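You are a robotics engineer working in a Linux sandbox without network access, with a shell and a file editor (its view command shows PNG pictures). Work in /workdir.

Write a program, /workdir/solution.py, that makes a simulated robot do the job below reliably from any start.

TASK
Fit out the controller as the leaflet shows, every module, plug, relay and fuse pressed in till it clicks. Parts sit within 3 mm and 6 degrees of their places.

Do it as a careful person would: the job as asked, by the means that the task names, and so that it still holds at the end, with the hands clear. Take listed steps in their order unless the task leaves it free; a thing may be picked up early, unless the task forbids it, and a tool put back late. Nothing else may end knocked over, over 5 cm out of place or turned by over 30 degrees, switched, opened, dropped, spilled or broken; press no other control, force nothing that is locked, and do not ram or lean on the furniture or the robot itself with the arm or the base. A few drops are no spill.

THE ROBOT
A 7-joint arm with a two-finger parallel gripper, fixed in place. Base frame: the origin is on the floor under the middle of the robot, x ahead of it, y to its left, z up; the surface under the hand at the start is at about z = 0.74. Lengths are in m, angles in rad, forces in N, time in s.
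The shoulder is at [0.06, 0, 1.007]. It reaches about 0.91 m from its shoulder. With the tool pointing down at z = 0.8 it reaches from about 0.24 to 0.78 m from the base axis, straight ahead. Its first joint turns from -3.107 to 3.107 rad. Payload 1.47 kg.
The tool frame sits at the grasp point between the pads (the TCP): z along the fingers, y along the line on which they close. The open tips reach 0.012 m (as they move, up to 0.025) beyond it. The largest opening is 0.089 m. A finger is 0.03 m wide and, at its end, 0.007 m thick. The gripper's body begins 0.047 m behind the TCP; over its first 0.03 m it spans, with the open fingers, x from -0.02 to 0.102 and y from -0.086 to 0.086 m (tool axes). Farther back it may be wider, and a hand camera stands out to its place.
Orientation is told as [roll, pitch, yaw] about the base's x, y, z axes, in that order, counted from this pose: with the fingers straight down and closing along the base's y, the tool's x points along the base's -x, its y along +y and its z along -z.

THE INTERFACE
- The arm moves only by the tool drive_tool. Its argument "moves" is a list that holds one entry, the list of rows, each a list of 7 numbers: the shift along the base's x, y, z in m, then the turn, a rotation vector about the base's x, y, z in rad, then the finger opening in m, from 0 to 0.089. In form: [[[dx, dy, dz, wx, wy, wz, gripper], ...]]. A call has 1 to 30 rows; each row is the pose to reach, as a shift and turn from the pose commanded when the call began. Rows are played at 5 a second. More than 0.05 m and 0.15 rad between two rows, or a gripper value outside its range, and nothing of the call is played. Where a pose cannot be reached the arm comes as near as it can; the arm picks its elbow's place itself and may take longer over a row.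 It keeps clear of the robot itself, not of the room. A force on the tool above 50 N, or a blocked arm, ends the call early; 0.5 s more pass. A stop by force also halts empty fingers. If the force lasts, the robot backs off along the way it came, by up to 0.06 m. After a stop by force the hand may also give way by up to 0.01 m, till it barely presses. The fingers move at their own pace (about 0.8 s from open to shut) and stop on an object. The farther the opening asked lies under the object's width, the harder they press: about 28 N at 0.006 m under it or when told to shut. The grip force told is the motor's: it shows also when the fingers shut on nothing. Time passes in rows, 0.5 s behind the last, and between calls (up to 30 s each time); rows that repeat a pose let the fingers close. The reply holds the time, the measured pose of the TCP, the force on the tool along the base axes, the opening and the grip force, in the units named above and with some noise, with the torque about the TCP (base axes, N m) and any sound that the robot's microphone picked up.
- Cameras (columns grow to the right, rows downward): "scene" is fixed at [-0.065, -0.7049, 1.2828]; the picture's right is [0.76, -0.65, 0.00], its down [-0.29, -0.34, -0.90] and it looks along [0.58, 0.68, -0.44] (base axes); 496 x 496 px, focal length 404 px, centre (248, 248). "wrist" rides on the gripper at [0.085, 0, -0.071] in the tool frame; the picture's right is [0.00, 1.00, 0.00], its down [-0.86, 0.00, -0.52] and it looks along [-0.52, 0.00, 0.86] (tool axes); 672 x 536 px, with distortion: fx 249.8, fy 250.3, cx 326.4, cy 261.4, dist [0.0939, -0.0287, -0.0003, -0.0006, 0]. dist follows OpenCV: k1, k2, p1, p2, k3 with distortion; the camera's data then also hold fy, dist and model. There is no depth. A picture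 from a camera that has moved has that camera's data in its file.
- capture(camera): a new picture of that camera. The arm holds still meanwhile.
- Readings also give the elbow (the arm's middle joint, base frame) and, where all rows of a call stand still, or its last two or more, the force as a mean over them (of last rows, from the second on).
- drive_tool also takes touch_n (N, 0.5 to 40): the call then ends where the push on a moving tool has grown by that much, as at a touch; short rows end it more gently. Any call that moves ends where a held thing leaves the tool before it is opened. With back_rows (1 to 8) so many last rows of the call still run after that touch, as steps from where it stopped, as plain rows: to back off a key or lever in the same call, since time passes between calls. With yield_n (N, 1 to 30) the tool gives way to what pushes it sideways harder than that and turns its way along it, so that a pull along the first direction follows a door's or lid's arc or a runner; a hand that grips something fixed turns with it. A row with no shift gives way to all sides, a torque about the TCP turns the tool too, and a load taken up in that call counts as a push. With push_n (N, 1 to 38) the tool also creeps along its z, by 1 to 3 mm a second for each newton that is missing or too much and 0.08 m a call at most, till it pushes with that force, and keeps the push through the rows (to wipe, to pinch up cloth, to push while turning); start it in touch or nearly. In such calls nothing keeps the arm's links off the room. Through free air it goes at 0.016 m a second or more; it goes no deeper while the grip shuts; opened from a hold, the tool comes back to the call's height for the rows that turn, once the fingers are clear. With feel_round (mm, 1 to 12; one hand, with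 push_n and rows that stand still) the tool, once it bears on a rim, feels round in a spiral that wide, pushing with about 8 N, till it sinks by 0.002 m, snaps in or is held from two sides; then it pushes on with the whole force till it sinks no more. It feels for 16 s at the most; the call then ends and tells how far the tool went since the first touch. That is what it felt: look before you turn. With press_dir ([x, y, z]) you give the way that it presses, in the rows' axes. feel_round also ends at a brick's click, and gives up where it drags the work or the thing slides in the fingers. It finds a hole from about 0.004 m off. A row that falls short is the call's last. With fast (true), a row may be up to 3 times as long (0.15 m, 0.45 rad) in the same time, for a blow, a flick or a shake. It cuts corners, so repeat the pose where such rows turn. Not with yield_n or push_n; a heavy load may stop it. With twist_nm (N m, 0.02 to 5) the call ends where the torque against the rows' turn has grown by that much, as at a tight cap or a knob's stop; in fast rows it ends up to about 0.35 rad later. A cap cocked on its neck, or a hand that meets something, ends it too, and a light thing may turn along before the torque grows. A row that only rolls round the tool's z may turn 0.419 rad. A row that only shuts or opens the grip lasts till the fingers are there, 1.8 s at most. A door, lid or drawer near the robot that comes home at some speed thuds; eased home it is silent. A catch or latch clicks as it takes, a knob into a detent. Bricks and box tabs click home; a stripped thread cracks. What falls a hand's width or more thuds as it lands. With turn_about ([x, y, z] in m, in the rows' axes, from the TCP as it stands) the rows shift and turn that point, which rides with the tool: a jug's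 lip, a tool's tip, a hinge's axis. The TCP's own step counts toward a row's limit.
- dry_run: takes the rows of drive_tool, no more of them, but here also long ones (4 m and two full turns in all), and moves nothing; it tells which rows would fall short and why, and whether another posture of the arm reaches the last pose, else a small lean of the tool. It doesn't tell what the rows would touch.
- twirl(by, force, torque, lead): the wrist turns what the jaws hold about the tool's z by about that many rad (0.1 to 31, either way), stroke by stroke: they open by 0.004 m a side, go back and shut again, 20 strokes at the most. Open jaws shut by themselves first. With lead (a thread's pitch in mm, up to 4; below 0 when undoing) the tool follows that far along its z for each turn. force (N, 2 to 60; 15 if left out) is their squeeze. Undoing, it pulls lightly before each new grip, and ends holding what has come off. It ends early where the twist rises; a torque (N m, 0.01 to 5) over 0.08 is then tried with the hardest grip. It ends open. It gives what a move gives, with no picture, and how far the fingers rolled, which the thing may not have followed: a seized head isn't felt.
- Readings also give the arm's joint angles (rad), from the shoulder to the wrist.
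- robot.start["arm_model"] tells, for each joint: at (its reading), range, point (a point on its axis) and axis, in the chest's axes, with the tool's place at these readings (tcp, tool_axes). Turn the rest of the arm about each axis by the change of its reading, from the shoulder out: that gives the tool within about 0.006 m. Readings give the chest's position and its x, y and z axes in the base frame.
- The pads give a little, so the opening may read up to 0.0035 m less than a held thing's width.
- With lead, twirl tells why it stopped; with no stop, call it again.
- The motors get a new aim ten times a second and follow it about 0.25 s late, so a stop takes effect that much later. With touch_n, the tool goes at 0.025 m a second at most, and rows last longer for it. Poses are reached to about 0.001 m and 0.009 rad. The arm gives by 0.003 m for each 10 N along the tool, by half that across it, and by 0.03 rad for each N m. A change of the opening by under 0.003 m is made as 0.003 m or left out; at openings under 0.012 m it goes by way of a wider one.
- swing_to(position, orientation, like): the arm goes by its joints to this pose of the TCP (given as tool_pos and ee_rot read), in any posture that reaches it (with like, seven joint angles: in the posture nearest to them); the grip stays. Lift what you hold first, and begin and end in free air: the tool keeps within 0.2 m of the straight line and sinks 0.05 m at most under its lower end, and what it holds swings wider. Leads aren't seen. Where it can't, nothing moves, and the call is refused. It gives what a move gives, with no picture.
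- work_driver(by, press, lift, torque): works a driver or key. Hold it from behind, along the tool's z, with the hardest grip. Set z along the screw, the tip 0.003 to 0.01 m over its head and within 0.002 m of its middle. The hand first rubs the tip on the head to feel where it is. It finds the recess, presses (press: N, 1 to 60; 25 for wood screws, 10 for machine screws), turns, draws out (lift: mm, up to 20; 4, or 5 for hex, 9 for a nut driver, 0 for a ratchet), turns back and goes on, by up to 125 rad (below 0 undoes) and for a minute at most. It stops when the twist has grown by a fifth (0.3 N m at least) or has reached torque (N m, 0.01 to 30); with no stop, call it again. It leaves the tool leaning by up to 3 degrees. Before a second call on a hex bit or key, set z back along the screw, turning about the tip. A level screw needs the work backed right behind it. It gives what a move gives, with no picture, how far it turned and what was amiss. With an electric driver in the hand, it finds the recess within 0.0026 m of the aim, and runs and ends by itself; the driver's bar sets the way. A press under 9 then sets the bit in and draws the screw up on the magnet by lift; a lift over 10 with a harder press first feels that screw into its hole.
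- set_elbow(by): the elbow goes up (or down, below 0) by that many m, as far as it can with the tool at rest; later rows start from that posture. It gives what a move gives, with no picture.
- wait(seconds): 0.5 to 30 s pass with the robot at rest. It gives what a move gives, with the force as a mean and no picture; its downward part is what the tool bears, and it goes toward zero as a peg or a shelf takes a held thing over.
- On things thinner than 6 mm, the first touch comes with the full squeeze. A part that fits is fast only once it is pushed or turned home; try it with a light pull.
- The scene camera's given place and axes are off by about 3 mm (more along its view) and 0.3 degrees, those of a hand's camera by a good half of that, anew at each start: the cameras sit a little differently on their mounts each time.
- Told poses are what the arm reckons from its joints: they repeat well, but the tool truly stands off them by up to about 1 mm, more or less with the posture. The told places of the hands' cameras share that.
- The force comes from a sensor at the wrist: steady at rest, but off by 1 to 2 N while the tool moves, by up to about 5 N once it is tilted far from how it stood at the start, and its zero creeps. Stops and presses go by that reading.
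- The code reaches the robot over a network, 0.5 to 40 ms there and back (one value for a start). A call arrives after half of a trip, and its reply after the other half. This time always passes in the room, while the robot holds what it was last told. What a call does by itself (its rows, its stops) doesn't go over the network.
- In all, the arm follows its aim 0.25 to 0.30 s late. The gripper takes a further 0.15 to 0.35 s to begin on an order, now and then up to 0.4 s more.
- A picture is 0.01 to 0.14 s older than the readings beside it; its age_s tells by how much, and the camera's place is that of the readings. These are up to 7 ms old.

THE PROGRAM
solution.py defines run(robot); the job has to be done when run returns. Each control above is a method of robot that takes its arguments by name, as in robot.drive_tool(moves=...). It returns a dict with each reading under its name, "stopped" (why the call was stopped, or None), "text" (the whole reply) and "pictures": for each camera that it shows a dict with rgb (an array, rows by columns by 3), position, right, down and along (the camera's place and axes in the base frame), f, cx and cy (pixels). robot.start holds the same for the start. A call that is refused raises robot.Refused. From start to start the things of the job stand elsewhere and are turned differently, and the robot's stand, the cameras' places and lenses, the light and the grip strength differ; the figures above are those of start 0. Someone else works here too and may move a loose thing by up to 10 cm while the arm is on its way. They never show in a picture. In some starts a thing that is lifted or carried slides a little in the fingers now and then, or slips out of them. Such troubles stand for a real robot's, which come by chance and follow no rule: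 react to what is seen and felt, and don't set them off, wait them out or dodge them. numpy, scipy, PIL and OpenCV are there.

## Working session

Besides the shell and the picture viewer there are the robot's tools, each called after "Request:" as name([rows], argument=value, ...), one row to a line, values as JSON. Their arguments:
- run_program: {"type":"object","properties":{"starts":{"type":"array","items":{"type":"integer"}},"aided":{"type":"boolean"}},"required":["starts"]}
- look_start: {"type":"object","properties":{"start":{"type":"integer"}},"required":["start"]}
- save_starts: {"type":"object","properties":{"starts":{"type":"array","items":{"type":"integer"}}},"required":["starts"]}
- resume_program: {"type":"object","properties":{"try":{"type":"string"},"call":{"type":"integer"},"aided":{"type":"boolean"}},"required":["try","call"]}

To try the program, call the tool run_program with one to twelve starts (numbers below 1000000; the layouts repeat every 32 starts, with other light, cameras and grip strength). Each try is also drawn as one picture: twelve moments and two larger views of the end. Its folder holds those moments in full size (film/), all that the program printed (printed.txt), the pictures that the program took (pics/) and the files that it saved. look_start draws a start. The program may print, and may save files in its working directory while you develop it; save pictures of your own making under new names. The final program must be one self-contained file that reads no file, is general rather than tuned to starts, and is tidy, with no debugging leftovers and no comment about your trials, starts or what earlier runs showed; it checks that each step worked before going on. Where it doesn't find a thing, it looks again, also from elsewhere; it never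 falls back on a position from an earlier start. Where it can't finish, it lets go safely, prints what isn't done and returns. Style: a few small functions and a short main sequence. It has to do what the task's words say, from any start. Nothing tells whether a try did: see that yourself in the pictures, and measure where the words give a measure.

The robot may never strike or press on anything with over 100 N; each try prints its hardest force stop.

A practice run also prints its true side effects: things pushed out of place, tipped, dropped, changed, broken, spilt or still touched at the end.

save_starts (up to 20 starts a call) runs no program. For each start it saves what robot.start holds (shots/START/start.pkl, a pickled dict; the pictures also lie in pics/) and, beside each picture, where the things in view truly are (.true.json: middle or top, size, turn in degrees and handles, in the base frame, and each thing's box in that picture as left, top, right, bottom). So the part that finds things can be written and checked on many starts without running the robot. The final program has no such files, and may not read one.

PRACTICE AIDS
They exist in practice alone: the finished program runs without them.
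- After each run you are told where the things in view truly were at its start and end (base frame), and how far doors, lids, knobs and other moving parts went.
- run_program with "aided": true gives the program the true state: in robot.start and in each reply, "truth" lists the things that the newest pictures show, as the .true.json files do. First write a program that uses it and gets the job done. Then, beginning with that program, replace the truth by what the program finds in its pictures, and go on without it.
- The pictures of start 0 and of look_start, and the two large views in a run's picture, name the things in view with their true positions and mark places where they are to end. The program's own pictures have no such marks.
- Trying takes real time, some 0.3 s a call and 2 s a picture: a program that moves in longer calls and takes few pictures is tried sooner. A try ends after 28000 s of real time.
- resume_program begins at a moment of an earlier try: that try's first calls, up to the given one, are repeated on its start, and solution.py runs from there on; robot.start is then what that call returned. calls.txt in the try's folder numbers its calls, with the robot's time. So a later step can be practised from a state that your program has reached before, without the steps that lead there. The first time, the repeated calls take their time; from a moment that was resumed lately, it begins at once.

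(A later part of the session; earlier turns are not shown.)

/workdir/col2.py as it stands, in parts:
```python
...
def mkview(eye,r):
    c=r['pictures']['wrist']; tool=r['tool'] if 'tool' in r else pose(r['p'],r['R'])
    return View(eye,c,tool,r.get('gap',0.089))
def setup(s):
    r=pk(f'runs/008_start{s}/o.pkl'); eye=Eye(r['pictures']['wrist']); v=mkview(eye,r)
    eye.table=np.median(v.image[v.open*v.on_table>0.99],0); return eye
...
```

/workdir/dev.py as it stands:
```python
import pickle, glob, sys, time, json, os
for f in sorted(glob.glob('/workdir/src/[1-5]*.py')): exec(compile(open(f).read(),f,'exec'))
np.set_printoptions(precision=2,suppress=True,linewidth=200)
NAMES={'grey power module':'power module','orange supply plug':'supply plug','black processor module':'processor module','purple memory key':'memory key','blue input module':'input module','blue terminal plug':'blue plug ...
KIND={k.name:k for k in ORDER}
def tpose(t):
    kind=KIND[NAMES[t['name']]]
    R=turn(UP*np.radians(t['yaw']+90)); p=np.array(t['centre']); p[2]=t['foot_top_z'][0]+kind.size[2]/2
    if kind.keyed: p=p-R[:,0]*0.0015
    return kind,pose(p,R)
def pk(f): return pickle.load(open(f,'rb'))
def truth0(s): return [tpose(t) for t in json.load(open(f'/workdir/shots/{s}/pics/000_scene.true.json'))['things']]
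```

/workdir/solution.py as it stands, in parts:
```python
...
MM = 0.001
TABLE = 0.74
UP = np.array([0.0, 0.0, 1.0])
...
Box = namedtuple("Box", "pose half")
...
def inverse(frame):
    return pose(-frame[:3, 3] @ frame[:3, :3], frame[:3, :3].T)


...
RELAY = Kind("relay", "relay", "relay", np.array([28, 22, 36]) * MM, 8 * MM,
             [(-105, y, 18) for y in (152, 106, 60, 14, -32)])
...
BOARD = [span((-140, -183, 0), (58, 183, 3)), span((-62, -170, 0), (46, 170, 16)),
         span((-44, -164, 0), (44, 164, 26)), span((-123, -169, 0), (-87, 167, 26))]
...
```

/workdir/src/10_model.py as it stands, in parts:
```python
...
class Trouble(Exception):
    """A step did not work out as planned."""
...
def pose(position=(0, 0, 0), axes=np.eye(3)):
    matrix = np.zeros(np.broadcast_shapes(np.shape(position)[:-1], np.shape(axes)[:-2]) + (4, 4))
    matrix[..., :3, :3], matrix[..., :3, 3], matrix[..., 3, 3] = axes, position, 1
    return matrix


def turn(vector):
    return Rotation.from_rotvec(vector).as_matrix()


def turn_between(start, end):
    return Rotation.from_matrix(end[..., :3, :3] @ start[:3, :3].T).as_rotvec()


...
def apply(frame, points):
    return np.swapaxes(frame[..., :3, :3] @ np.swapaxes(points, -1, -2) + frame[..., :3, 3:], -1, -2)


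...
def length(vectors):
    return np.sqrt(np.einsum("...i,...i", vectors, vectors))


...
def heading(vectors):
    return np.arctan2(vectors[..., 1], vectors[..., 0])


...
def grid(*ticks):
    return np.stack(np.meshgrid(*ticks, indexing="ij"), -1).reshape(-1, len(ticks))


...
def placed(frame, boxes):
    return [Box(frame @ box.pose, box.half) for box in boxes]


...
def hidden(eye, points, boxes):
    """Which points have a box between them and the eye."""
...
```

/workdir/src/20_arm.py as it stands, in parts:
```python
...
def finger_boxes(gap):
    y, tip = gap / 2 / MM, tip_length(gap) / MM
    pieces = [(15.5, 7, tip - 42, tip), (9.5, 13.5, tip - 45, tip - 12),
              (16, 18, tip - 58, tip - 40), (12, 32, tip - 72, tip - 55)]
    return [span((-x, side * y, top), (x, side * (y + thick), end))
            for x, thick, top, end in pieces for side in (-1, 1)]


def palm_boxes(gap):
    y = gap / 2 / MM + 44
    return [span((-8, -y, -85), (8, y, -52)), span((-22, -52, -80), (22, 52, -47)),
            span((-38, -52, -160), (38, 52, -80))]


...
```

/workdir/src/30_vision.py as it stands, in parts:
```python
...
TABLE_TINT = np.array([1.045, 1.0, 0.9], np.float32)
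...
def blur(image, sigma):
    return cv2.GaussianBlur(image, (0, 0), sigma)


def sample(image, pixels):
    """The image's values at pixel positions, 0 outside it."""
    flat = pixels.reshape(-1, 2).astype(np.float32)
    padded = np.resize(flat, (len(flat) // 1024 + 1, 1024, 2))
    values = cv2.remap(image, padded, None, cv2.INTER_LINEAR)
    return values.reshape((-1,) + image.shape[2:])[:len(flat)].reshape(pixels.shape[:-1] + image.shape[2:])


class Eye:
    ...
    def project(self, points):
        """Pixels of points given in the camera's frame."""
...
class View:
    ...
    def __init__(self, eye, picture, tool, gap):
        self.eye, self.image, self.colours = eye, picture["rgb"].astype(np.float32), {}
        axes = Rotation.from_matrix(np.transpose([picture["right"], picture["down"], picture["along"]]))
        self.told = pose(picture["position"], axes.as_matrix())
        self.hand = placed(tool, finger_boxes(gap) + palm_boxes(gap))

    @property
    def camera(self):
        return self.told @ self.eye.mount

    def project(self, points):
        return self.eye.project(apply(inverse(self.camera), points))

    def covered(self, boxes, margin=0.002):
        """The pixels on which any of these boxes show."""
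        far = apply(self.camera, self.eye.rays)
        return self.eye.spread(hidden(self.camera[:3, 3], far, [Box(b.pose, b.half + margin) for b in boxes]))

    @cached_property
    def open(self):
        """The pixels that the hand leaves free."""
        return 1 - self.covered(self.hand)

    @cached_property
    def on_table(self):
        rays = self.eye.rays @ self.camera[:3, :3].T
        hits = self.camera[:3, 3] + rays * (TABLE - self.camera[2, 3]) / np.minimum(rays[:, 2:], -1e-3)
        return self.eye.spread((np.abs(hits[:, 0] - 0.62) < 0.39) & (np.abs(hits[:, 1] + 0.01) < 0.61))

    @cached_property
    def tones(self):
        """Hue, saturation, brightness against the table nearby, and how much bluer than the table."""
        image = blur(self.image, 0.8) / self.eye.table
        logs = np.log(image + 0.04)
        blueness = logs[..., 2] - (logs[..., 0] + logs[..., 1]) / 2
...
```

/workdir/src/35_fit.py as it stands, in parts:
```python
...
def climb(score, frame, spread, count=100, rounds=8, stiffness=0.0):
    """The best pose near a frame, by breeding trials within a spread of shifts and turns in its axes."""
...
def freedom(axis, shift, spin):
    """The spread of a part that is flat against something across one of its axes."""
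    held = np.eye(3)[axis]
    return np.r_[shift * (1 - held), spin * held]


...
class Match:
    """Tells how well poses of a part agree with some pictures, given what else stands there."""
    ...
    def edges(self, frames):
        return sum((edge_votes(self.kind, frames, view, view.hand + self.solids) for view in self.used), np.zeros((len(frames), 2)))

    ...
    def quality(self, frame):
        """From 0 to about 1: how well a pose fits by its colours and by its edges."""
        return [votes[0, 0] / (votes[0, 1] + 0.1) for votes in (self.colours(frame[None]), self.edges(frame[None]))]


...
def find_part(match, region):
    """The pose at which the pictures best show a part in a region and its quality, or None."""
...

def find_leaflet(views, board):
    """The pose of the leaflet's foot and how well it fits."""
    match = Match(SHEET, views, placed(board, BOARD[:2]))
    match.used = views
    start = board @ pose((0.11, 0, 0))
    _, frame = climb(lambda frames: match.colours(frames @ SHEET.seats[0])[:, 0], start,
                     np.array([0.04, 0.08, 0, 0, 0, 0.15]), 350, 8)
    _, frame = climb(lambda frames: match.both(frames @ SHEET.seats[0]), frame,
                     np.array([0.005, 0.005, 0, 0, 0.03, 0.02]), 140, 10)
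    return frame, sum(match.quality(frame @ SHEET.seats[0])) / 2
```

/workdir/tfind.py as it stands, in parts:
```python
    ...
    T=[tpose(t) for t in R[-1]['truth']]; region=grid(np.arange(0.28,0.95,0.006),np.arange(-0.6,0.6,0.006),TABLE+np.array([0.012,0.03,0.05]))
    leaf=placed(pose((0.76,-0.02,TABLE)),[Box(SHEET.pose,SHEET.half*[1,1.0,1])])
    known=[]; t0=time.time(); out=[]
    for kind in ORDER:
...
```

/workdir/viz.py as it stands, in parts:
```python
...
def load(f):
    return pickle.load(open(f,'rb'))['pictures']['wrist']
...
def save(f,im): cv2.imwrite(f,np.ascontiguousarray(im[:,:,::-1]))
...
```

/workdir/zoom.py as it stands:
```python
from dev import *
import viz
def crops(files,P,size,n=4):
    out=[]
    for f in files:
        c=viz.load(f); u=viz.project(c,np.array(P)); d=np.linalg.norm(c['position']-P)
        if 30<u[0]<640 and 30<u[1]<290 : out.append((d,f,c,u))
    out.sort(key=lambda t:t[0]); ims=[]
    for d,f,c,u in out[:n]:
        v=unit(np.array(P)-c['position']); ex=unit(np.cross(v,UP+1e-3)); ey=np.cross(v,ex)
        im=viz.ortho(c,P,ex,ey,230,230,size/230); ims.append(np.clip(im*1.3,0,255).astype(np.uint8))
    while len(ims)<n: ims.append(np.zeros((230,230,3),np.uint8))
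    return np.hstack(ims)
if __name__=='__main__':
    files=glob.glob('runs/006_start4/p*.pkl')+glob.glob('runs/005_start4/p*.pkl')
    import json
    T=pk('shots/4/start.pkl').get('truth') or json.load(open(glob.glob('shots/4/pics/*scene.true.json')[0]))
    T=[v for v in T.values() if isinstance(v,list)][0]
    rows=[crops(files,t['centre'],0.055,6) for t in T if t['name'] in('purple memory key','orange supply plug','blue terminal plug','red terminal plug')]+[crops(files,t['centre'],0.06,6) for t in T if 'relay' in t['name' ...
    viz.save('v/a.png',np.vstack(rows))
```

```bash
cd /workdir && python3 - <<'E'
import re
s=open('src/30_vision.py').read()
s=s.replace('''    @cached_property
    def slopes(self):''','''    @cached_property
    def gold(self):
        """How much each pixel looks like a thin, warm stripe."""
        image = self.image / self.eye.table * TABLE_TINT
        warmth = np.sqrt(np.maximum(image[..., :2].mean(-1) - image[..., 2], 0) + 0.02)
        return cv2.morphologyEx(warmth, cv2.MORPH_TOPHAT, np.ones((17, 17))) * self.open

    @cached_property
    def slopes(self):''')
open('src/30_vision.py','w').write(s)
s=open('src/35_fit.py').read()
s=s.replace('''def find_leaflet(''','''def find_board(view):
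    """The pose at which the board's rows of contacts lie best on the picture's, and how well they do."""
    rows = np.vstack([row[[0, len(row) // 2, -1]] for row in CONTACTS])
    points = np.stack([rows + (0, side, 0) for side in (0, -0.012, 0.012)])

    def score(frames, image):
        on, left, right = np.moveaxis(sample(image, view.project(apply(frames[:, None], points))), 1, 0)
        return np.minimum(on - np.maximum(left, right), 0.06).mean(1) / 0.06

    x, y, yaw = grid(np.arange(0.45, 0.85, 0.012), np.arange(-0.2, 0.2, 0.005), np.arange(-8, 9) * 0.05).T
    frames = pose(np.c_[x, y, np.full(len(x), TABLE)], turn(np.outer(yaw, UP)))
    soft, sharp = blur(view.gold, 3), blur(view.gold, 1.5)
    values = np.concatenate([score(batch, soft) for batch in np.array_split(frames, 20)])
    return max((climb(lambda frames: score(frames, sharp), frame, freedom(2, 0.004, 0.02))
                for frame in frames[np.argsort(-values)[:5]]), key=lambda entry: entry[0])


def sight_contacts(view, board):
    """For each row of contacts that a picture shows in full: its middle on the board, and its pixel."""
    blockers, step = view.hand + placed(board, BOARD[2:]), 0.2 * MM
    for row in CONTACTS:
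        middle, reach = row.mean(0), row[-1, 0] - row[:, 0].mean() + 4 * MM
        ends = apply(board, row[[0, -1]] + grid((-MM, MM), (-5 * MM, 5 * MM), [0])[:, None]).reshape(-1, 3)
        if hidden(view.camera[:3, 3], ends, blockers).any() or sample(view.open, view.project(ends)).min() < 1:
            continue
        along, across = np.arange(-reach - 7 * MM, reach + 7 * MM, step), np.arange(-70, 71) * step
        patch = sample(view.gold, view.project(apply(board, middle + grid(along, across, [0]))))
        stripes = np.outer(np.abs(along[:, None] + middle[0] - row[:, 0]).min(1) < MM, np.abs(across) < 4.5 * MM)
        scores = cv2.matchTemplate(patch.reshape(stripes.shape), blur(stripes.astype(np.float32), 3)[35:-35, 35:-35],
                                   cv2.TM_CCOEFF_NORMED)
        if scores.max() > 0.65 and length(view.camera[:3, 3] - ends[0]) < 0.26:
            shift = (np.array(np.unravel_index(scores.argmax(), scores.shape)) - 35) * step
            yield middle, view.project(apply(board, (middle + np.r_[shift, 0])[None]))[0]


def calibrate(eye, views, board):
    """Fit the board's pose and the camera's mount together to the contacts. Returns the board's pose."""
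    sightings = [(view, *sighting) for view in views for sighting in sight_contacts(view, board)]
    if len(sightings) < 12:
        raise Trouble("the board's contacts are not seen well")
    doubt = np.array([10, 10, 0.5, 30, 2, 2, 2, 4, 4, 4]) * MM

    def misfit(unknowns):
        change = unknowns * doubt
        eye.mount, frame = pose(change[4:7], turn(change[7:])), board @ pose(change[:3], turn(UP * change[3]))
        errors = [view.project(apply(frame, point[None]))[0] - pixel for view, point, pixel in sightings]
        return np.r_[np.ravel(errors) / 0.4, unknowns], frame

    best = least_squares(lambda unknowns: misfit(unknowns)[0], np.zeros(10), loss="soft_l1")
    return misfit(best.x)[1]


def find_leaflet(''')
open('src/35_fit.py','w').write(s)
E
cat > tcal.py <<'E'
from col2 import *
for s in (0,1,2,3,5,6,8,12):
    eye=setup(s); o=mkview(eye,pk(f'runs/008_start{s}/o.pkl')); t=time.time(); q,B=find_board(o); t1=time.time()-t
    V=[mkview(eye,pk(f'runs/008_start{s}/b{k}.pkl')) for k in range(8)]
    print(s,f'q{q:.2f} {t1:.1f}s',B[:3,3]*1000,round(np.degrees(heading(B[:3,0])),2),[len(list(sight_contacts(v,B))) for v in V])
    B=calibrate(eye,V,B); B=calibrate(eye,V,B)
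    E=np.array([v.project(apply(B,p[None]))[0]-u for v in V for p,u in sight_contacts(v,B)])
    print('   ',B[:3,3]*1000,round(np.degrees(heading(B[:3,0])),2),eye.mount[:3,3]*1000,np.degrees(turn_between(pose(),eye.mount)),len(E),E.std(0),np.abs(E).max(0),f'{time.time()-t:.1f}s')
print([ (v.told[:3,3].round(2),round(heading(-v.told[:3,1]),2)) for v in V])
E
python3 tcal.py
```

```text
0 q1.00 0.3s [642. -20. 740.] 0.0 [7, 6, 7, 8, 8, 7, 7, 8]
    [643.09 -19.89 739.9 ] 0.09 [-0.15  0.52  2.13] [-0.03  0.1  -0.13] 59 [0.34 0.28] [1.15 0.86] 1.5s
1 q1.00 0.3s [645.5  -19.99 740.  ] -0.64 [7, 6, 7, 8, 7, 8, 7, 8]
    [644.24 -20.14 739.15] 0.05 [1.59 2.18 2.97] [ 0.12 -0.02 -0.02] 58 [0.42 0.28] [1.35 0.57] 1.5s
2 q1.00 0.2s [645.29 -20.82 740.  ] 0.11 [8, 6, 7, 8, 8, 9, 7, 8]
    [643.64 -20.02 740.  ] -0.02 [1.66 1.1  0.03] [-0.16 -0.06  0.06] 60 [0.47 0.28] [1.19 0.85] 1.7s
3 q1.00 0.2s [642. -20. 740.] 0.0 [8, 6, 7, 8, 8, 7, 7, 8]
    [644.24 -19.35 740.39] 0.02 [ 0.53 -0.92  0.08] [ 0.17 -0.2  -0.05] 59 [1.06 0.38] [3.9  0.92] 1.5s
5 q1.00 0.2s [642. -15. 740.] 0.0 [8, 6, 7, 9, 9, 7, 7, 8]
    [643.55 -19.52 740.41] 0.14 [ 2.61 -0.21 -0.74] [ 0.15 -0.19  0.21] 59 [0.41 0.24] [1.27 0.62] 1.6s
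6 q1.00 0.2s [644.72 -17.45 740.  ] 0.87 [8, 6, 7, 8, 8, 8, 7, 8]
    [643.89 -21.77 741.52] -0.09 [ 0.79  0.96 -0.15] [-0.09  0.11  0.04] 60 [0.23 0.13] [0.48 0.31] 1.6s
8 q1.00 0.2s [642. -20. 740.] 0.0 [7, 6, 7, 8, 7, 7, 7, 8]
    [644.54 -19.78 740.39] -0.07 [ 0.59 -0.18  0.36] [-0.06 -0.08  0.09] 59 [0.48 0.32] [3.19 1.79] 1.5s
12 q1.00 0.3s [645.18 -18.13 740.  ] 0.73 [7, 6, 7, 8, 8, 8, 7, 8]
    [644.94 -19.95 740.85] -0.02 [ 1.08  0.77 -1.05] [-0.07  0.01  0.25] 60 [0.46 0.2 ] [1.09 0.37] 1.6s
[(array([0.68, 0.07, 0.94]), np.float64(-0.0)), (array([0.63, 0.07, 0.93]), np.float64(0.0)), (array([0.64, 0.11, 0.93]), np.float64(0.7)), (array([ 0.64, -0.  ,  0.93]), np.float64(-0.7)), (array([ 0.64, -0.04,  0.93]), np.float64(0.7)), (array([ 0.64, -0.15,  0.93]), np.float64(-0.7)), (array([ 0.63, -0.11,  0.93]), np.float64(-0.0)), (array([ 0.68, -0.11,  0.94]), np.float64(0.0))]
```

```bash
cd /workdir && python3 - <<'E'
s=open('src/35_fit.py').read()
s=s.replace("return np.minimum(on - np.maximum(left, right), 0.06).mean(1) / 0.06","return np.tanh((on - np.maximum(left, right)) / 0.1).mean(1)")
s=s.replace('loss="soft_l1")','loss="cauchy", f_scale=2)')
open('src/35_fit.py','w').write(s)
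E
python3 tcal.py | cut -c1-150
cat > t1.py <<'E'
from col2 import *
r=pk('runs/009_start1/c002.pkl'); print(r.keys(), r.get('gap'))
ims=[viz.load(f'runs/009_start1/c{k:03d}.pkl')['rgb'][40:400,136:536] for k in [0,1,2,3,4, 30,31,32,33,34, 60,61,62,63,64]]
viz.save('v/a.png',np.vstack([np.hstack(ims[i:i+5]) for i in (0,5,10)]))
E
python3 t1.py
```

```text
0 q0.99 0.3s [644.61 -20.54 740.  ] -0.14 [7, 6, 7, 8, 8, 8, 7, 8]
    [643.12 -19.91 739.96] 0.09 [-0.09  0.5   2.07] [-0.03  0.09 -0.13] 59 [0.35 0.26] [1.15 0.86] 1.6s
1 q0.99 0.3s [646.93 -19.52 740.  ] -0.18 [7, 6, 7, 8, 7, 8, 7, 8]
    [644.22 -20.12 739.23] 0.05 [1.61 2.15 2.92] [ 0.1  -0.03 -0.02] 58 [0.44 0.28] [1.35 0.64] 1.5s
2 q0.99 0.2s [645.99 -18.19 740.  ] -0.0 [8, 6, 7, 8, 8, 8, 7, 8]
    [643.62 -20.01 739.96] -0.01 [1.78 1.08 0.06] [-0.16 -0.09  0.05] 60 [0.48 0.28] [1.18 0.69] 1.6s
3 q1.00 0.2s [642.2  -19.85 740.  ] -0.1 [8, 6, 7, 8, 8, 7, 7, 8]
    [644.24 -19.41 740.49] -0.0 [ 0.73 -0.97  0.06] [ 0.15 -0.25 -0.04] 59 [1.09 0.38] [4.24 0.92] 1.5s
5 q0.99 0.3s [642.66 -17.38 740.  ] 0.37 [8, 6, 7, 8, 8, 7, 7, 8]
    [643.55 -19.52 740.39] 0.13 [ 2.61 -0.26 -0.71] [ 0.14 -0.2   0.22] 59 [0.4  0.25] [1.27 0.62] 1.5s
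6 q0.99 0.2s [645.25 -19.73 740.  ] -0.12 [7, 6, 7, 8, 8, 8, 7, 8]
    [643.89 -21.76 741.36] -0.1 [0.85 1.02 0.  ] [-0.06  0.08  0.03] 60 [0.23 0.13] [0.73 0.31] 1.7s
8 q0.99 0.3s [644.73 -19.75 740.  ] -0.09 [7, 6, 7, 8, 7, 8, 7, 8]
    [644.49 -19.77 740.35] -0.06 [ 0.53 -0.25  0.44] [-0.08 -0.06  0.09] 59 [0.52 0.35] [3.58 2.05] 1.6s
12 q1.00 0.2s [646.4  -17.95 740.  ] 0.23 [8, 6, 7, 8, 8, 8, 7, 8]
    [644.95 -19.93 740.82] -0.02 [ 1.12  0.67 -1.01] [-0.09 -0.01  0.25] 60 [0.47 0.2 ] [1.09 0.32] 1.7s
[(array([0.68, 0.07, 0.94]), np.float64(-0.0)), (array([0.63, 0.07, 0.93]), np.float64(0.0)), (array([0.64, 0.11, 0.93]), np.float64(0.7)), (array([ 0
dict_keys(['stopped', 'text', 'taken', 'truth', 'pictures', 'tool', 'gap']) 0.048
```

View /workdir/v/a.png

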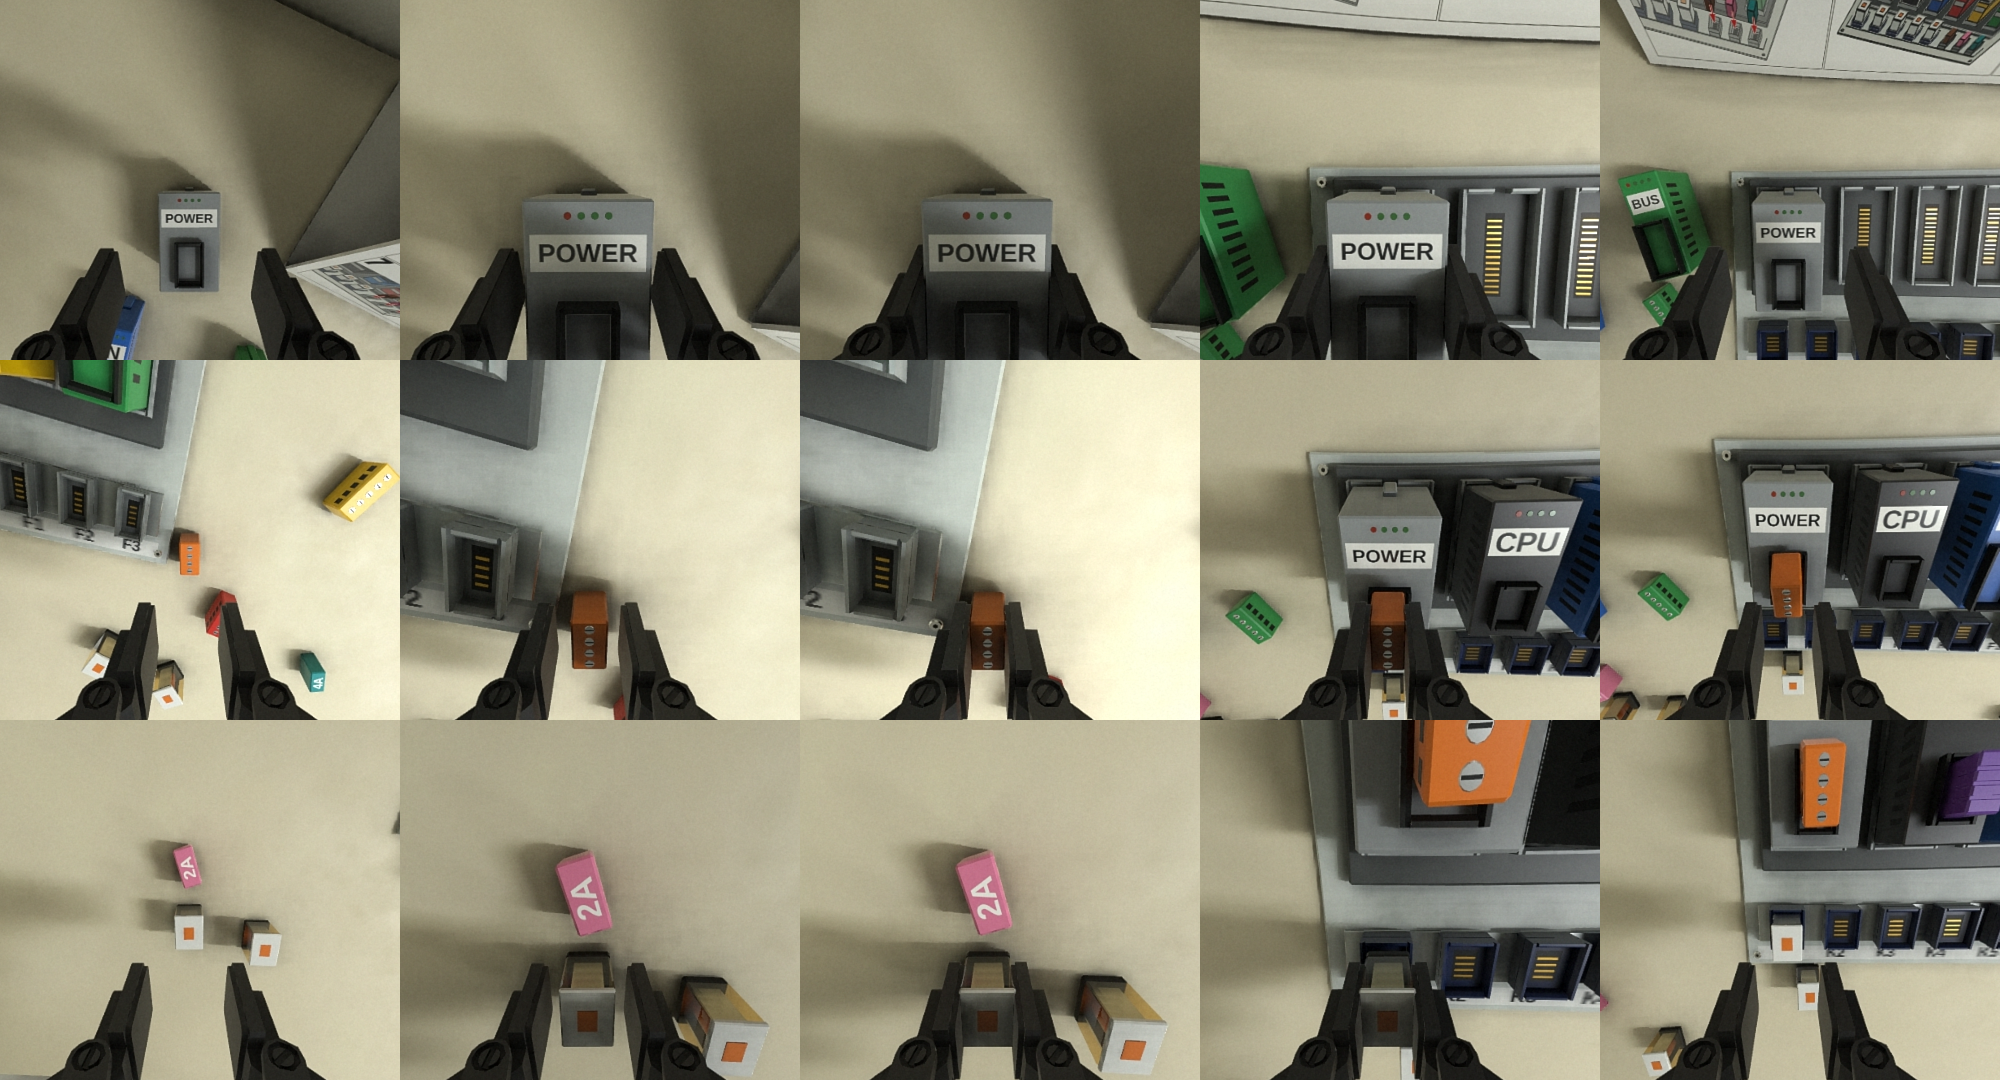

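```bash
cd /workdir && cat > ttrack.py <<'E'
from col2 import *
eye=setup(1); o=mkview(eye,pk('runs/008_start1/o.pkl')); q,B=find_board(o)
V=[mkview(eye,pk(f'runs/008_start1/b{k}.pkl')) for k in range(8)]; B=calibrate(eye,V,B)
def err(P,Q): 
    D=inverse(Q)@P
    if D[0,0]<0: D=D@pose(axes=turn(UP*np.pi))
    return ' '.join(f'{v:5.1f}' for v in np.r_[D[:3,3]*1000,np.degrees(turn_between(pose(),D))[1:]])
for i in range(14):
    R=[pk(f'runs/009_start1/c{5*i+k:03d}.pkl') for k in range(5)]; W=[mkview(eye,r) for r in R]
    kind=(ORDER[:12]+[RELAY]*2)[i]; T=[tpose(t) for t in R[0]['truth']]
    Q=min([P for k,P in T if k is kind],key=lambda P:length(P[:3,3]-R[1]['tool'][:3,3]))
    others=[b for k,P in T if P is not Q for b in placed(P,k.bulk)]
    out=[]; t=time.time()
    for vs,z in (([W[0]],0),([W[1]],0),(W[:2],0),(W[:2],0.001)):
        m=Match(kind,vs,others,placed(B,BOARD)); m.used=vs
        start=Q@pose((0.002,-0.002,0),turn(UP*0.05)); sp=freedom(2,0.002,0.06); sp[2]=z
        _,P=climb(m.both,start,sp,100,10,0.002)
        _,P=climb(lambda f:m.edges(f)[:,0],P,sp/3,70,8,0.002)
        out.append(err(P,Q)+' q%.2f %.2f'%tuple(m.quality(P)))
    print(f'{kind.name[:8]:8}',' |'.join(out),f'{time.time()-t:.1f}')
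    held=inverse(R[2]['tool'])@Q; held[1,3]=0; out=[]
    for k in (2,3):
        m=Match(kind,[W[k]],[]); m.used=[W[k]]; E=R[k]['tool']@held
        start=E@pose((0.002,0,-0.003),turn((0,0.05,0))); sp=freedom(1,0.003,0.06); sp[1]=0.0003
        _,P=climb(lambda f:m.edges(f)[:,0],start,sp,400,14,0.002)
        out.append(err(P,E)+' q%.2f %.2f'%tuple(m.quality(P)))
    print('   hand ',' |'.join(out))
E
python3 ttrack.py
```

```text
power mo   0.4  -0.4   0.0   0.0  -0.4 q0.65 0.69 |  0.7  -1.0   0.0   0.0  -0.1 q0.28 0.72 |  0.7  -0.9   0.0   0.0  -0.2 q0.52 0.68 |  0.5  -0.9  -0.5   0.0  -0.2 q0.53 0.70 0.5
   hand    0.8  -0.4  -0.2  -0.3  -0.0 q0.17 0.65 |  0.6  -0.7  -7.0  -1.9   0.0 q0.27 0.61
processo   0.7  -0.7   0.0   0.0   0.0 q0.62 0.84 |  0.7   0.0   0.0   0.0   0.1 q0.28 0.62 |  0.7  -0.2   0.0   0.0   0.3 q0.50 0.68 |  0.3  -0.2  -0.5   0.0   0.4 q0.49 0.72 0.3
   hand    0.2   0.0  -0.7   0.2  -0.0 q0.19 0.56 |  0.6  -0.4  -0.3  -0.0  -0.0 q0.07 0.58
input mo   0.2  -0.1   0.0   0.0   0.1 q0.46 0.76 |  0.5  -1.0   0.0   0.0   0.5 q0.24 0.72 |  0.4  -0.8   0.0   0.0   0.3 q0.41 0.70 |  0.1  -0.8  -0.6   0.0   0.3 q0.43 0.72 0.3
   hand    0.1  -0.5  -0.5   0.0  -0.0 q0.36 0.65 |  1.0  -0.7  -0.2  -0.0  -0.0 q0.45 0.70
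output m   1.0  -0.4   0.0   0.0   0.4 q0.53 0.81 |  0.5  -0.7   0.0   0.0   0.4 q0.40 0.81 |  0.6  -0.7   0.0   0.0   0.4 q0.48 0.81 |  0.6  -0.7  -0.2   0.0   0.5 q0.49 0.81 0.3
   hand    0.7  -0.7  -0.3  -0.3   0.0 q0.30 0.70 |  1.4  -0.6  -0.4  -0.8  -0.0 q0.39 0.69
analogue   0.7   0.2   0.0   0.0   0.0 q0.56 0.68 |  0.9  -0.1   0.0   0.0   0.2 q0.45 0.74 |  0.8  -0.0   0.0   0.0   0.2 q0.56 0.75 |  0.7  -0.0  -0.1   0.0   0.2 q0.57 0.75 0.3
   hand    1.0  -0.5   0.1   0.1  -0.0 q0.41 0.66 |  1.3  -0.4  -0.0  -0.1   0.0 q0.52 0.70
bus modu  -0.1   1.7   0.0   0.0   0.2 q0.48 0.65 |  0.6  -0.8   0.0   0.0   0.5 q0.26 0.64 |  0.3  -0.8   0.0   0.0   0.5 q0.44 0.47 |  0.0  -0.8  -0.4   0.0   0.5 q0.45 0.48 0.3
   hand    0.5  -0.6  -0.1  -0.1  -0.0 q0.34 0.58 |  0.6  -0.8  -0.2   0.1   0.0 q0.36 0.68
supply p   0.4  -0.6   0.0   0.0   0.5 q0.79 0.85 |  0.8  -0.8   0.0   0.0   0.0 q0.30 0.73 |  0.7  -0.7   0.0   0.0   0.2 q0.58 0.81 |  0.4  -0.7  -0.3   0.0   0.4 q0.59 0.81 0.3
   hand   -0.9  -0.4  -2.1  -2.8  -0.0 q0.01 0.70 | -0.6  -0.3  -1.4  -3.7  -0.0 q0.09 0.76
memory k   0.6   0.1   0.0   0.0   0.9 q0.61 0.43 |  1.9  -0.5   0.0   0.0  -0.2 q0.54 0.44 |  0.9  -0.3   0.0   0.0  -0.3 q0.59 0.39 |  0.0  -0.2  -1.8   0.0   0.6 q0.64 0.42 0.3
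   hand    0.8  -0.4  -0.5   1.8   0.0 q0.31 0.39 | -0.2  -0.5  -1.9  -3.1  -0.0 q0.54 0.34
blue plu   0.3   0.9   0.0   0.0   0.7 q0.72 0.81 |  1.5  -0.7   0.0   0.0  -0.0 q0.71 0.75 |  1.2  -0.5   0.0   0.0   0.1 q0.68 0.52 | -0.1  -0.4  -1.5   0.0   0.9 q0.72 0.56 0.3
   hand    0.1  -0.7  -1.5  -2.5   0.0 q0.64 0.72 |  1.4  -0.5  -2.5   1.8   0.0 q0.56 0.75
red plug   0.8   0.4   0.0   0.0  -0.5 q0.82 0.89 |  0.8  -0.1   0.0   0.0  -0.3 q0.78 0.80 |  0.8  -0.0   0.0   0.0  -0.2 q0.84 0.83 |  0.5  -0.0  -0.4   0.0  -0.2 q0.85 0.83 0.3
   hand   -0.1  -0.5  -1.1  -1.9  -0.0 q0.69 0.81 |  0.3  -0.5  -0.9  -3.4   0.0 q0.67 0.75
yellow p   1.3   0.7   0.0   0.0  -0.2 q0.85 0.89 |  1.6   0.4   0.0   0.0  -0.5 q0.82 0.82 |  1.5   0.5   0.0   0.0  -0.7 q0.89 0.88 |  1.4   0.5  -0.2   0.0  -0.7 q0.89 0.88 0.3
   hand    1.3  -0.0  -0.3  -3.2  -0.0 q0.70 0.80 |  1.1  -0.4  -1.5  -3.9   0.0 q0.70 0.74
green pl   0.9  -1.7   0.0   0.0  -0.2 q0.75 0.78 |  1.0  -1.1   0.0   0.0   0.2 q0.76 0.69 |  1.0  -1.3   0.0   0.0   0.5 q0.80 0.71 |  0.7  -1.3  -0.3   0.0   0.3 q0.80 0.71 0.3
   hand    0.5  -0.7  -0.4  -2.3   0.0 q0.56 0.63 |  1.0  -0.7  -0.2  -2.7   0.0 q0.55 0.82
relay      0.8  -1.3   0.0   0.0   1.7 q0.66 0.87 |  0.7  -0.5   0.0   0.0   1.6 q-0.05 0.72 |  0.8  -0.6   0.0   0.0   1.2 q0.33 0.75 |  1.3  -0.6   1.0   0.0   0.7 q0.32 0.78 0.3
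   hand   -0.0  -0.3   0.5  -2.3   0.0 q-0.09 0.74 |  0.1  -0.6   0.5  -1.9   0.0 q-0.18 0.70
relay      0.4   0.1   0.0   0.0   1.2 q0.59 0.85 | -0.4  -0.3   0.0   0.0  -1.1 q0.25 0.64 |  0.2  -0.1   0.0   0.0  -0.1 q0.46 0.73 |  0.9  -0.1   1.2   0.0  -0.2 q0.44 0.75 0.3
   hand   -2.4  -0.1  -1.8   5.4  -0.0 q0.11 0.73 | -0.6   0.1  -0.6  -2.1   0.0 q-0.26 0.69
```

```bash
cd /workdir && python3 - <<'E'
s=open('src/30_vision.py').read()
s=s.replace('''        self.hand = placed(tool, finger_boxes(gap) + palm_boxes(gap))
''','''        self.tool, self.hand = tool, placed(tool, finger_boxes(gap) + palm_boxes(gap))
''')
open('src/30_vision.py','w').write(s)
s=open('src/35_fit.py').read()
s=s.replace('''def find_board(''','''def follow_slide(kind, held, axis, before, now):
    """The pose in the hand at which a part looks as it did in an earlier picture, and how alike it looks."""
    frame = before.tool @ held
    points = np.clip(RANDOM.uniform(-0.62, 0.62, (6000, 3)), -0.5, 0.5) * kind.size
    points = points[~hidden(before.camera[:3, 3], apply(frame, points * 1.01), before.hand + placed(frame, kind.bulk))]
    looks = sample(before.slopes, before.project(apply(frame, points)))
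    points, looks = points[looks[:, 3] == 1], looks[looks[:, 3] == 1, :3] * (1, 0.5, 1)

    def likeness(frames):
        seen = sample(now.slopes, now.project(apply(now.tool @ frames, points)))[..., :3] * (1, 0.5, 1)
        return 2 * (seen * looks).sum((1, 2)) / ((seen ** 2).sum((1, 2)) + (looks ** 2).sum())

    return max((climb(likeness, held, freedom(axis, shift, spin), count, 10, 0.003)
                for shift, spin, count in ((0.0005, 0.01, 42), (0.002, 0.02, 140), (0.004, 0.06, 210))),
               key=lambda entry: entry[0])


def find_board(''')
open('src/35_fit.py','w').write(s)
E
cat > tslide.py <<'E'
from col2 import *
eye=setup(1); o=mkview(eye,pk('runs/008_start1/o.pkl')); q,B=find_board(o)
V=[mkview(eye,pk(f'runs/008_start1/b{k}.pkl')) for k in range(8)]; B=calibrate(eye,V,B)
def err(P,Q): 
    D=inverse(Q)@P
    return ' '.join(f'{v:5.1f}' for v in np.r_[D[[0,2],3]*1000,np.degrees(turn_between(pose(),D))[1]])
for i in range(14):
    R=[pk(f'runs/009_start1/c{5*i+k:03d}.pkl') for k in range(5)]; W=[mkview(eye,r) for r in R]
    kind=(ORDER[:12]+[RELAY]*2)[i]; T=[tpose(t) for t in R[0]['truth']]
    Q=min([P for k,P in T if k is kind],key=lambda P:length(P[:3,3]-R[1]['tool'][:3,3]))
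    held=inverse(R[2]['tool'])@Q; held[1,3]=0; out=[]; t=time.time()
    tool0=W[3].tool
    for d in [(0,0,0),(3,0,-3),(-4,0,-3),(0,0,-6),(6,0,2)]:
        D=pose(np.array(d)*MM); W[3].tool=tool0@held@D@inverse(held)
        q,H=follow_slide(kind,held,1,W[2],W[3]); out.append(err(W[3].tool@H,tool0@held)+f' q{q:.2f}')
    print(f'{kind.name[:8]:8}',' |'.join(out),f'{(time.time()-t)/5:.1f}')
E
python3 tslide.py
```

```text
power mo   0.2  -6.4  -2.1 q0.77 |  0.3  -5.7  -1.9 q0.77 |  0.2  -6.3  -2.1 q0.74 |  0.3  -6.3  -2.1 q0.76 |  8.6  -5.6  -3.4 q0.60 0.2
processo  -0.2  -0.3   0.0 q0.65 | -0.4  -0.4   0.1 q0.68 | -0.1  -0.2   0.2 q0.65 | -0.2  -0.3  -0.1 q0.59 |  0.0   0.1   0.1 q0.64 0.2
input mo   1.1   0.9   0.0 q0.84 |  1.2   0.7  -0.2 q0.83 |  1.2   0.8  -0.2 q0.81 |  1.0   0.7  -0.0 q0.86 |  1.1   0.9  -0.0 q0.84 0.1
output m   0.7  -0.2  -0.5 q0.93 |  0.9  -0.7  -0.8 q0.91 |  0.6  -0.5  -0.2 q0.91 |  0.7  -0.4  -0.3 q0.91 |  0.7  -0.4  -0.6 q0.90 0.1
analogue   0.7   0.0  -0.2 q0.88 |  0.6  -0.1  -0.3 q0.88 |  0.7  -0.1  -0.4 q0.87 |  0.7   0.0  -0.3 q0.87 |  0.7   0.1  -0.2 q0.87 0.1
bus modu  -0.2  -0.1   0.5 q0.77 | -0.3  -0.4   0.5 q0.78 | -0.3  -0.3   0.5 q0.81 | -0.1  -0.1   0.4 q0.79 | -0.1  -0.2   0.3 q0.79 0.1
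supply p   0.2  -0.0  -1.6 q0.79 |  0.2  -0.1  -1.4 q0.77 |  0.0  -0.3  -1.5 q0.79 |  0.2  -0.1  -1.4 q0.79 |  0.3   0.1  -1.4 q0.80 0.2
memory k   0.5  -0.1  -0.8 q0.84 |  0.1  -0.5  -0.7 q0.84 |  0.4  -0.2  -0.9 q0.82 |  0.3  -0.3  -0.8 q0.81 |  0.5   0.0  -0.6 q0.84 0.1
blue plu   1.4  -0.8   0.6 q0.81 |  1.4  -0.9   0.4 q0.83 |  1.5  -0.7   0.6 q0.82 |  1.1  -1.4   0.3 q0.81 |  0.9  -2.0   0.2 q0.81 0.2
red plug   0.6   0.5  -1.0 q0.86 |  0.6   0.5  -1.0 q0.86 |  0.6   0.5  -0.9 q0.83 |  0.5   0.4  -1.0 q0.85 |  0.7   0.6  -0.9 q0.86 0.2
yellow p   0.1  -1.5  -1.4 q0.88 |  0.2  -1.4  -1.4 q0.87 |  0.3  -1.2  -1.5 q0.86 |  0.3  -1.2  -1.4 q0.85 |  0.3  -1.2  -1.5 q0.84 0.2
green pl   0.6   0.1  -0.6 q0.77 |  1.3   0.8  -1.2 q0.80 |  1.2   0.6  -1.1 q0.79 |  1.3   0.8  -1.2 q0.78 |  0.4  -0.0  -0.5 q0.78 0.2
relay      0.1  -0.0  -0.0 q0.88 |  0.2   0.0  -0.1 q0.88 |  0.2   0.1   0.0 q0.87 |  0.2   0.0  -0.1 q0.88 |  0.2   0.1  -0.0 q0.87 0.1
relay     -0.2  -0.1  -0.2 q0.88 | -0.1   0.1  -0.2 q0.88 | -0.1   0.1  -0.2 q0.86 | -0.1   0.1  -0.3 q0.86 |  0.1   0.3  -0.2 q0.86 0.2
```

```bash
cd /workdir && python3 - <<'E'
s=open('tfind.py').read()
s=s.replace("    leaf=placed(pose((0.76,-0.02,TABLE)),[Box(SHEET.pose,SHEET.half*[1,1.0,1])])\n","    board=calibrate(eye,[mkview(eye,pk(f'runs/008_start{s}/b{k}.pkl')) for k in range(8)],find_board(V[0])[1]); F,ql=find_leaflet([mkview(eye,pk(f'runs/008_start{s}/leaf.pkl')),V[1],V[8]],board); leaf=placed(F,LEAFLET)\n")
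open('tfind.py','w').write(s)
E
(python3 tfind.py 0 1 2 3 > /tmp/a.txt & python3 tfind.py 5 6 8 12 > /tmp/b.txt; wait); cat /tmp/a.txt /tmp/b.txt
```

```text
0 28s power  0.73/0.44 | proces 0.54/0.48 | input  0.71/0.49 | output 0.70/0.42 | analog 0.71/0.50 | bus mo 0.67/0.53 | supply 0.47/0.61 | memory 0.79/0.42 NOTUP | blue p 0.84/0.65 | red pl 0.78/0.72 | yellow 0.88/0.58 | green  0.81/0.58 | relay 0.51/0.69 ERR 64mm 23deg | relay 0.46/0.60 | relay 0.46/0.55 | relay 0.08/0.42 ERR 271mm 89deg NOTUP | relay 0.07/0.35 ERR 242mm 32deg NOTUP | 1 A fu 0.31/0.60 | 2 A fu 0.47/0.39 | 4 A fu 0.49/0.56
1 26s power  0.63/0.50 | proces 0.59/0.55 | input  0.60/0.71 | output 0.74/0.63 | analog 0.66/0.64 | bus mo 0.66/0.55 | supply 0.45/0.64 | memory 0.73/0.51 NOTUP | blue p 0.76/0.72 | red pl 0.70/0.71 | yellow 0.84/0.77 | green  0.79/0.60 | relay 0.57/0.73 ERR 165mm 2deg | relay 0.49/0.65 | relay 0.52/0.76 | relay 0.35/0.59 | relay 0.11/0.38 ERR 185mm 14deg NOTUP | 1 A fu 0.36/0.53 NOTUP | 2 A fu 0.51/0.46 | 4 A fu 0.45/0.64
2 30s power  0.60/0.57 | proces 0.70/0.60 | input  0.63/0.61 | output 0.64/0.64 | analog 0.71/0.61 | bus mo 0.70/0.70 | supply 0.49/0.64 | memory 0.76/0.53 NOTUP | blue p 0.68/0.70 | red pl 0.73/0.67 | yellow 0.86/0.64 | green  0.75/0.64 | relay 0.52/0.61 | relay 0.51/0.70 | relay 0.58/-0.02 ERR 267mm 0deg NOTUP | relay 0.55/0.06 ERR 276mm 59deg NOTUP | relay 0.42/0.07 ERR 260mm 38deg NOTUP | 1 A fu 0.37/0.40 NOTUP | 2 A fu 0.37/0.48 NOTUP | 4 A fu 0.43/0.61
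3 24s power  0.76/0.42 | proces 0.62/0.49 | input  0.76/0.64 | output 0.73/0.42 | analog 0.76/0.59 | bus mo 0.74/0.71 | supply 0.34/0.60 | memory 0.72/0.53 NOTUP | blue p 0.70/0.65 | red pl 0.77/0.54 | yellow 0.77/0.66 | green  0.75/0.65 | relay 0.46/0.58 | relay 0.48/0.71 | relay 0.39/0.66 | relay 0.09/0.53 ERR 196mm 16deg NOTUP | relay 0.12/0.41 ERR 189mm 86deg NOTUP | 1 A fu 0.29/0.56 | 2 A fu 0.45/0.53 | 4 A fu 0.54/0.57
5 24s power  0.79/0.73 | proces 0.53/0.59 | input  0.77/0.69 | output 0.76/0.55 | analog 0.77/0.64 | bus mo 0.76/0.63 | supply 0.60/0.66 | memory 0.72/0.55 NOTUP | blue p 0.69/0.73 | red pl 0.81/0.74 | yellow 0.80/0.81 | green  0.79/0.69 | relay 0.57/0.74 | relay 0.51/0.76 | relay 0.47/0.65 | relay 0.71/0.01 ERR 134mm 0deg NOTUP | relay 0.51/0.78 ERR 169mm 62deg | 1 A fu 0.36/0.68 | 2 A fu 0.52/0.55 | 4 A fu 0.46/0.72
6 25s power  0.60/0.51 | proces 0.55/0.57 | input  0.69/0.61 | output 0.71/0.61 ERR 4mm 2deg | analog 0.72/0.69 | bus mo 0.76/0.56 | supply 0.42/0.69 | memory 0.73/0.44 NOTUP | blue p 0.71/0.60 | red pl 0.70/0.77 | yellow 0.86/0.61 | green  0.69/0.63 | relay 0.54/0.64 | relay 0.49/0.62 ERR 98mm 18deg | relay 0.46/0.61 | relay 0.48/0.55 | relay 0.34/0.22 ERR 159mm 0deg NOTUP | 1 A fu 0.34/0.57 | 2 A fu 0.57/0.52 NOTUP | 4 A fu 0.55/0.65
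8 33s power  0.67/0.59 | proces 0.63/0.53 | input  0.68/0.60 | output 0.71/0.61 | analog 0.77/0.62 | bus mo 0.76/0.58 | supply 0.45/0.66 | memory 0.65/0.53 NOTUP | blue p 0.64/0.60 | red pl 0.69/0.71 | yellow 0.87/0.60 | green  0.78/0.59 | relay 0.46/0.63 | relay 0.12/0.39 ERR 201mm 28deg NOTUP | relay 0.11/0.39 ERR 118mm 82deg NOTUP | relay 0.12/0.29 ERR 85mm 81deg NOTUP | relay 0.49/0.58 ERR 54mm 47deg | 1 A fu 0.22/0.61 | 2 A fu 0.48/0.43 NOTUP | 4 A fu 0.36/0.68 NOTUP
12 26s power  0.77/0.61 | proces 0.68/0.50 | input  0.71/0.62 | output 0.74/0.52 | analog 0.81/0.57 | bus mo 0.80/0.60 | supply 0.60/0.53 | memory 0.72/0.55 NOTUP | blue p 0.76/0.72 | red pl 0.80/0.76 | yellow 0.81/0.66 | green  0.70/0.66 | relay 0.43/0.72 | relay 0.51/0.71 | relay 0.49/0.69 | relay 0.11/0.38 ERR 213mm 86deg NOTUP | relay 0.08/0.25 ERR 193mm 36deg NOTUP | 1 A fu 0.37/0.59 | 2 A fu 0.54/0.49 NOTUP | 4 A fu 0.29/0.62 NOTUP
```

```bash
cd /workdir && cat > t1.py <<'E'
from col2 import *
from zoom import crops
rows=[]
T=truth0(1); key=[P for k,P in T if k is KEY][0]
rows.append(crops(glob.glob('runs/009_start1/c0[0-3]*.pkl')[:],key[:3,3],0.055,8))
from tfind import *
for s in (1,8):
    eye=setup(s); V=[mkview(eye,pk(f'runs/008_start{s}/{k}.pkl')) for k in ['o']+[f's{i}' for i in range(8)]]
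    region=grid(np.arange(0.28,0.95,0.006),np.arange(-0.6,0.6,0.006),TABLE+np.array([0.012,0.03,0.05]))
    row=[]
    for kind in FUSES+[KEY]:
        q,P,spot=find_part(Match(kind,V,[],placed(board,BOARD),placed(pose((0.77,-0.05,TABLE)),LEAFLET)),region)
        row.append(crops(glob.glob(f'runs/008_start{s}/[so]*.pkl'),P[:3,3],0.06,2))
    rows.append(np.hstack(row))
viz.save('v/a.png',np.vstack(rows))
E
python3 t1.py
```

```text
(no output)
```

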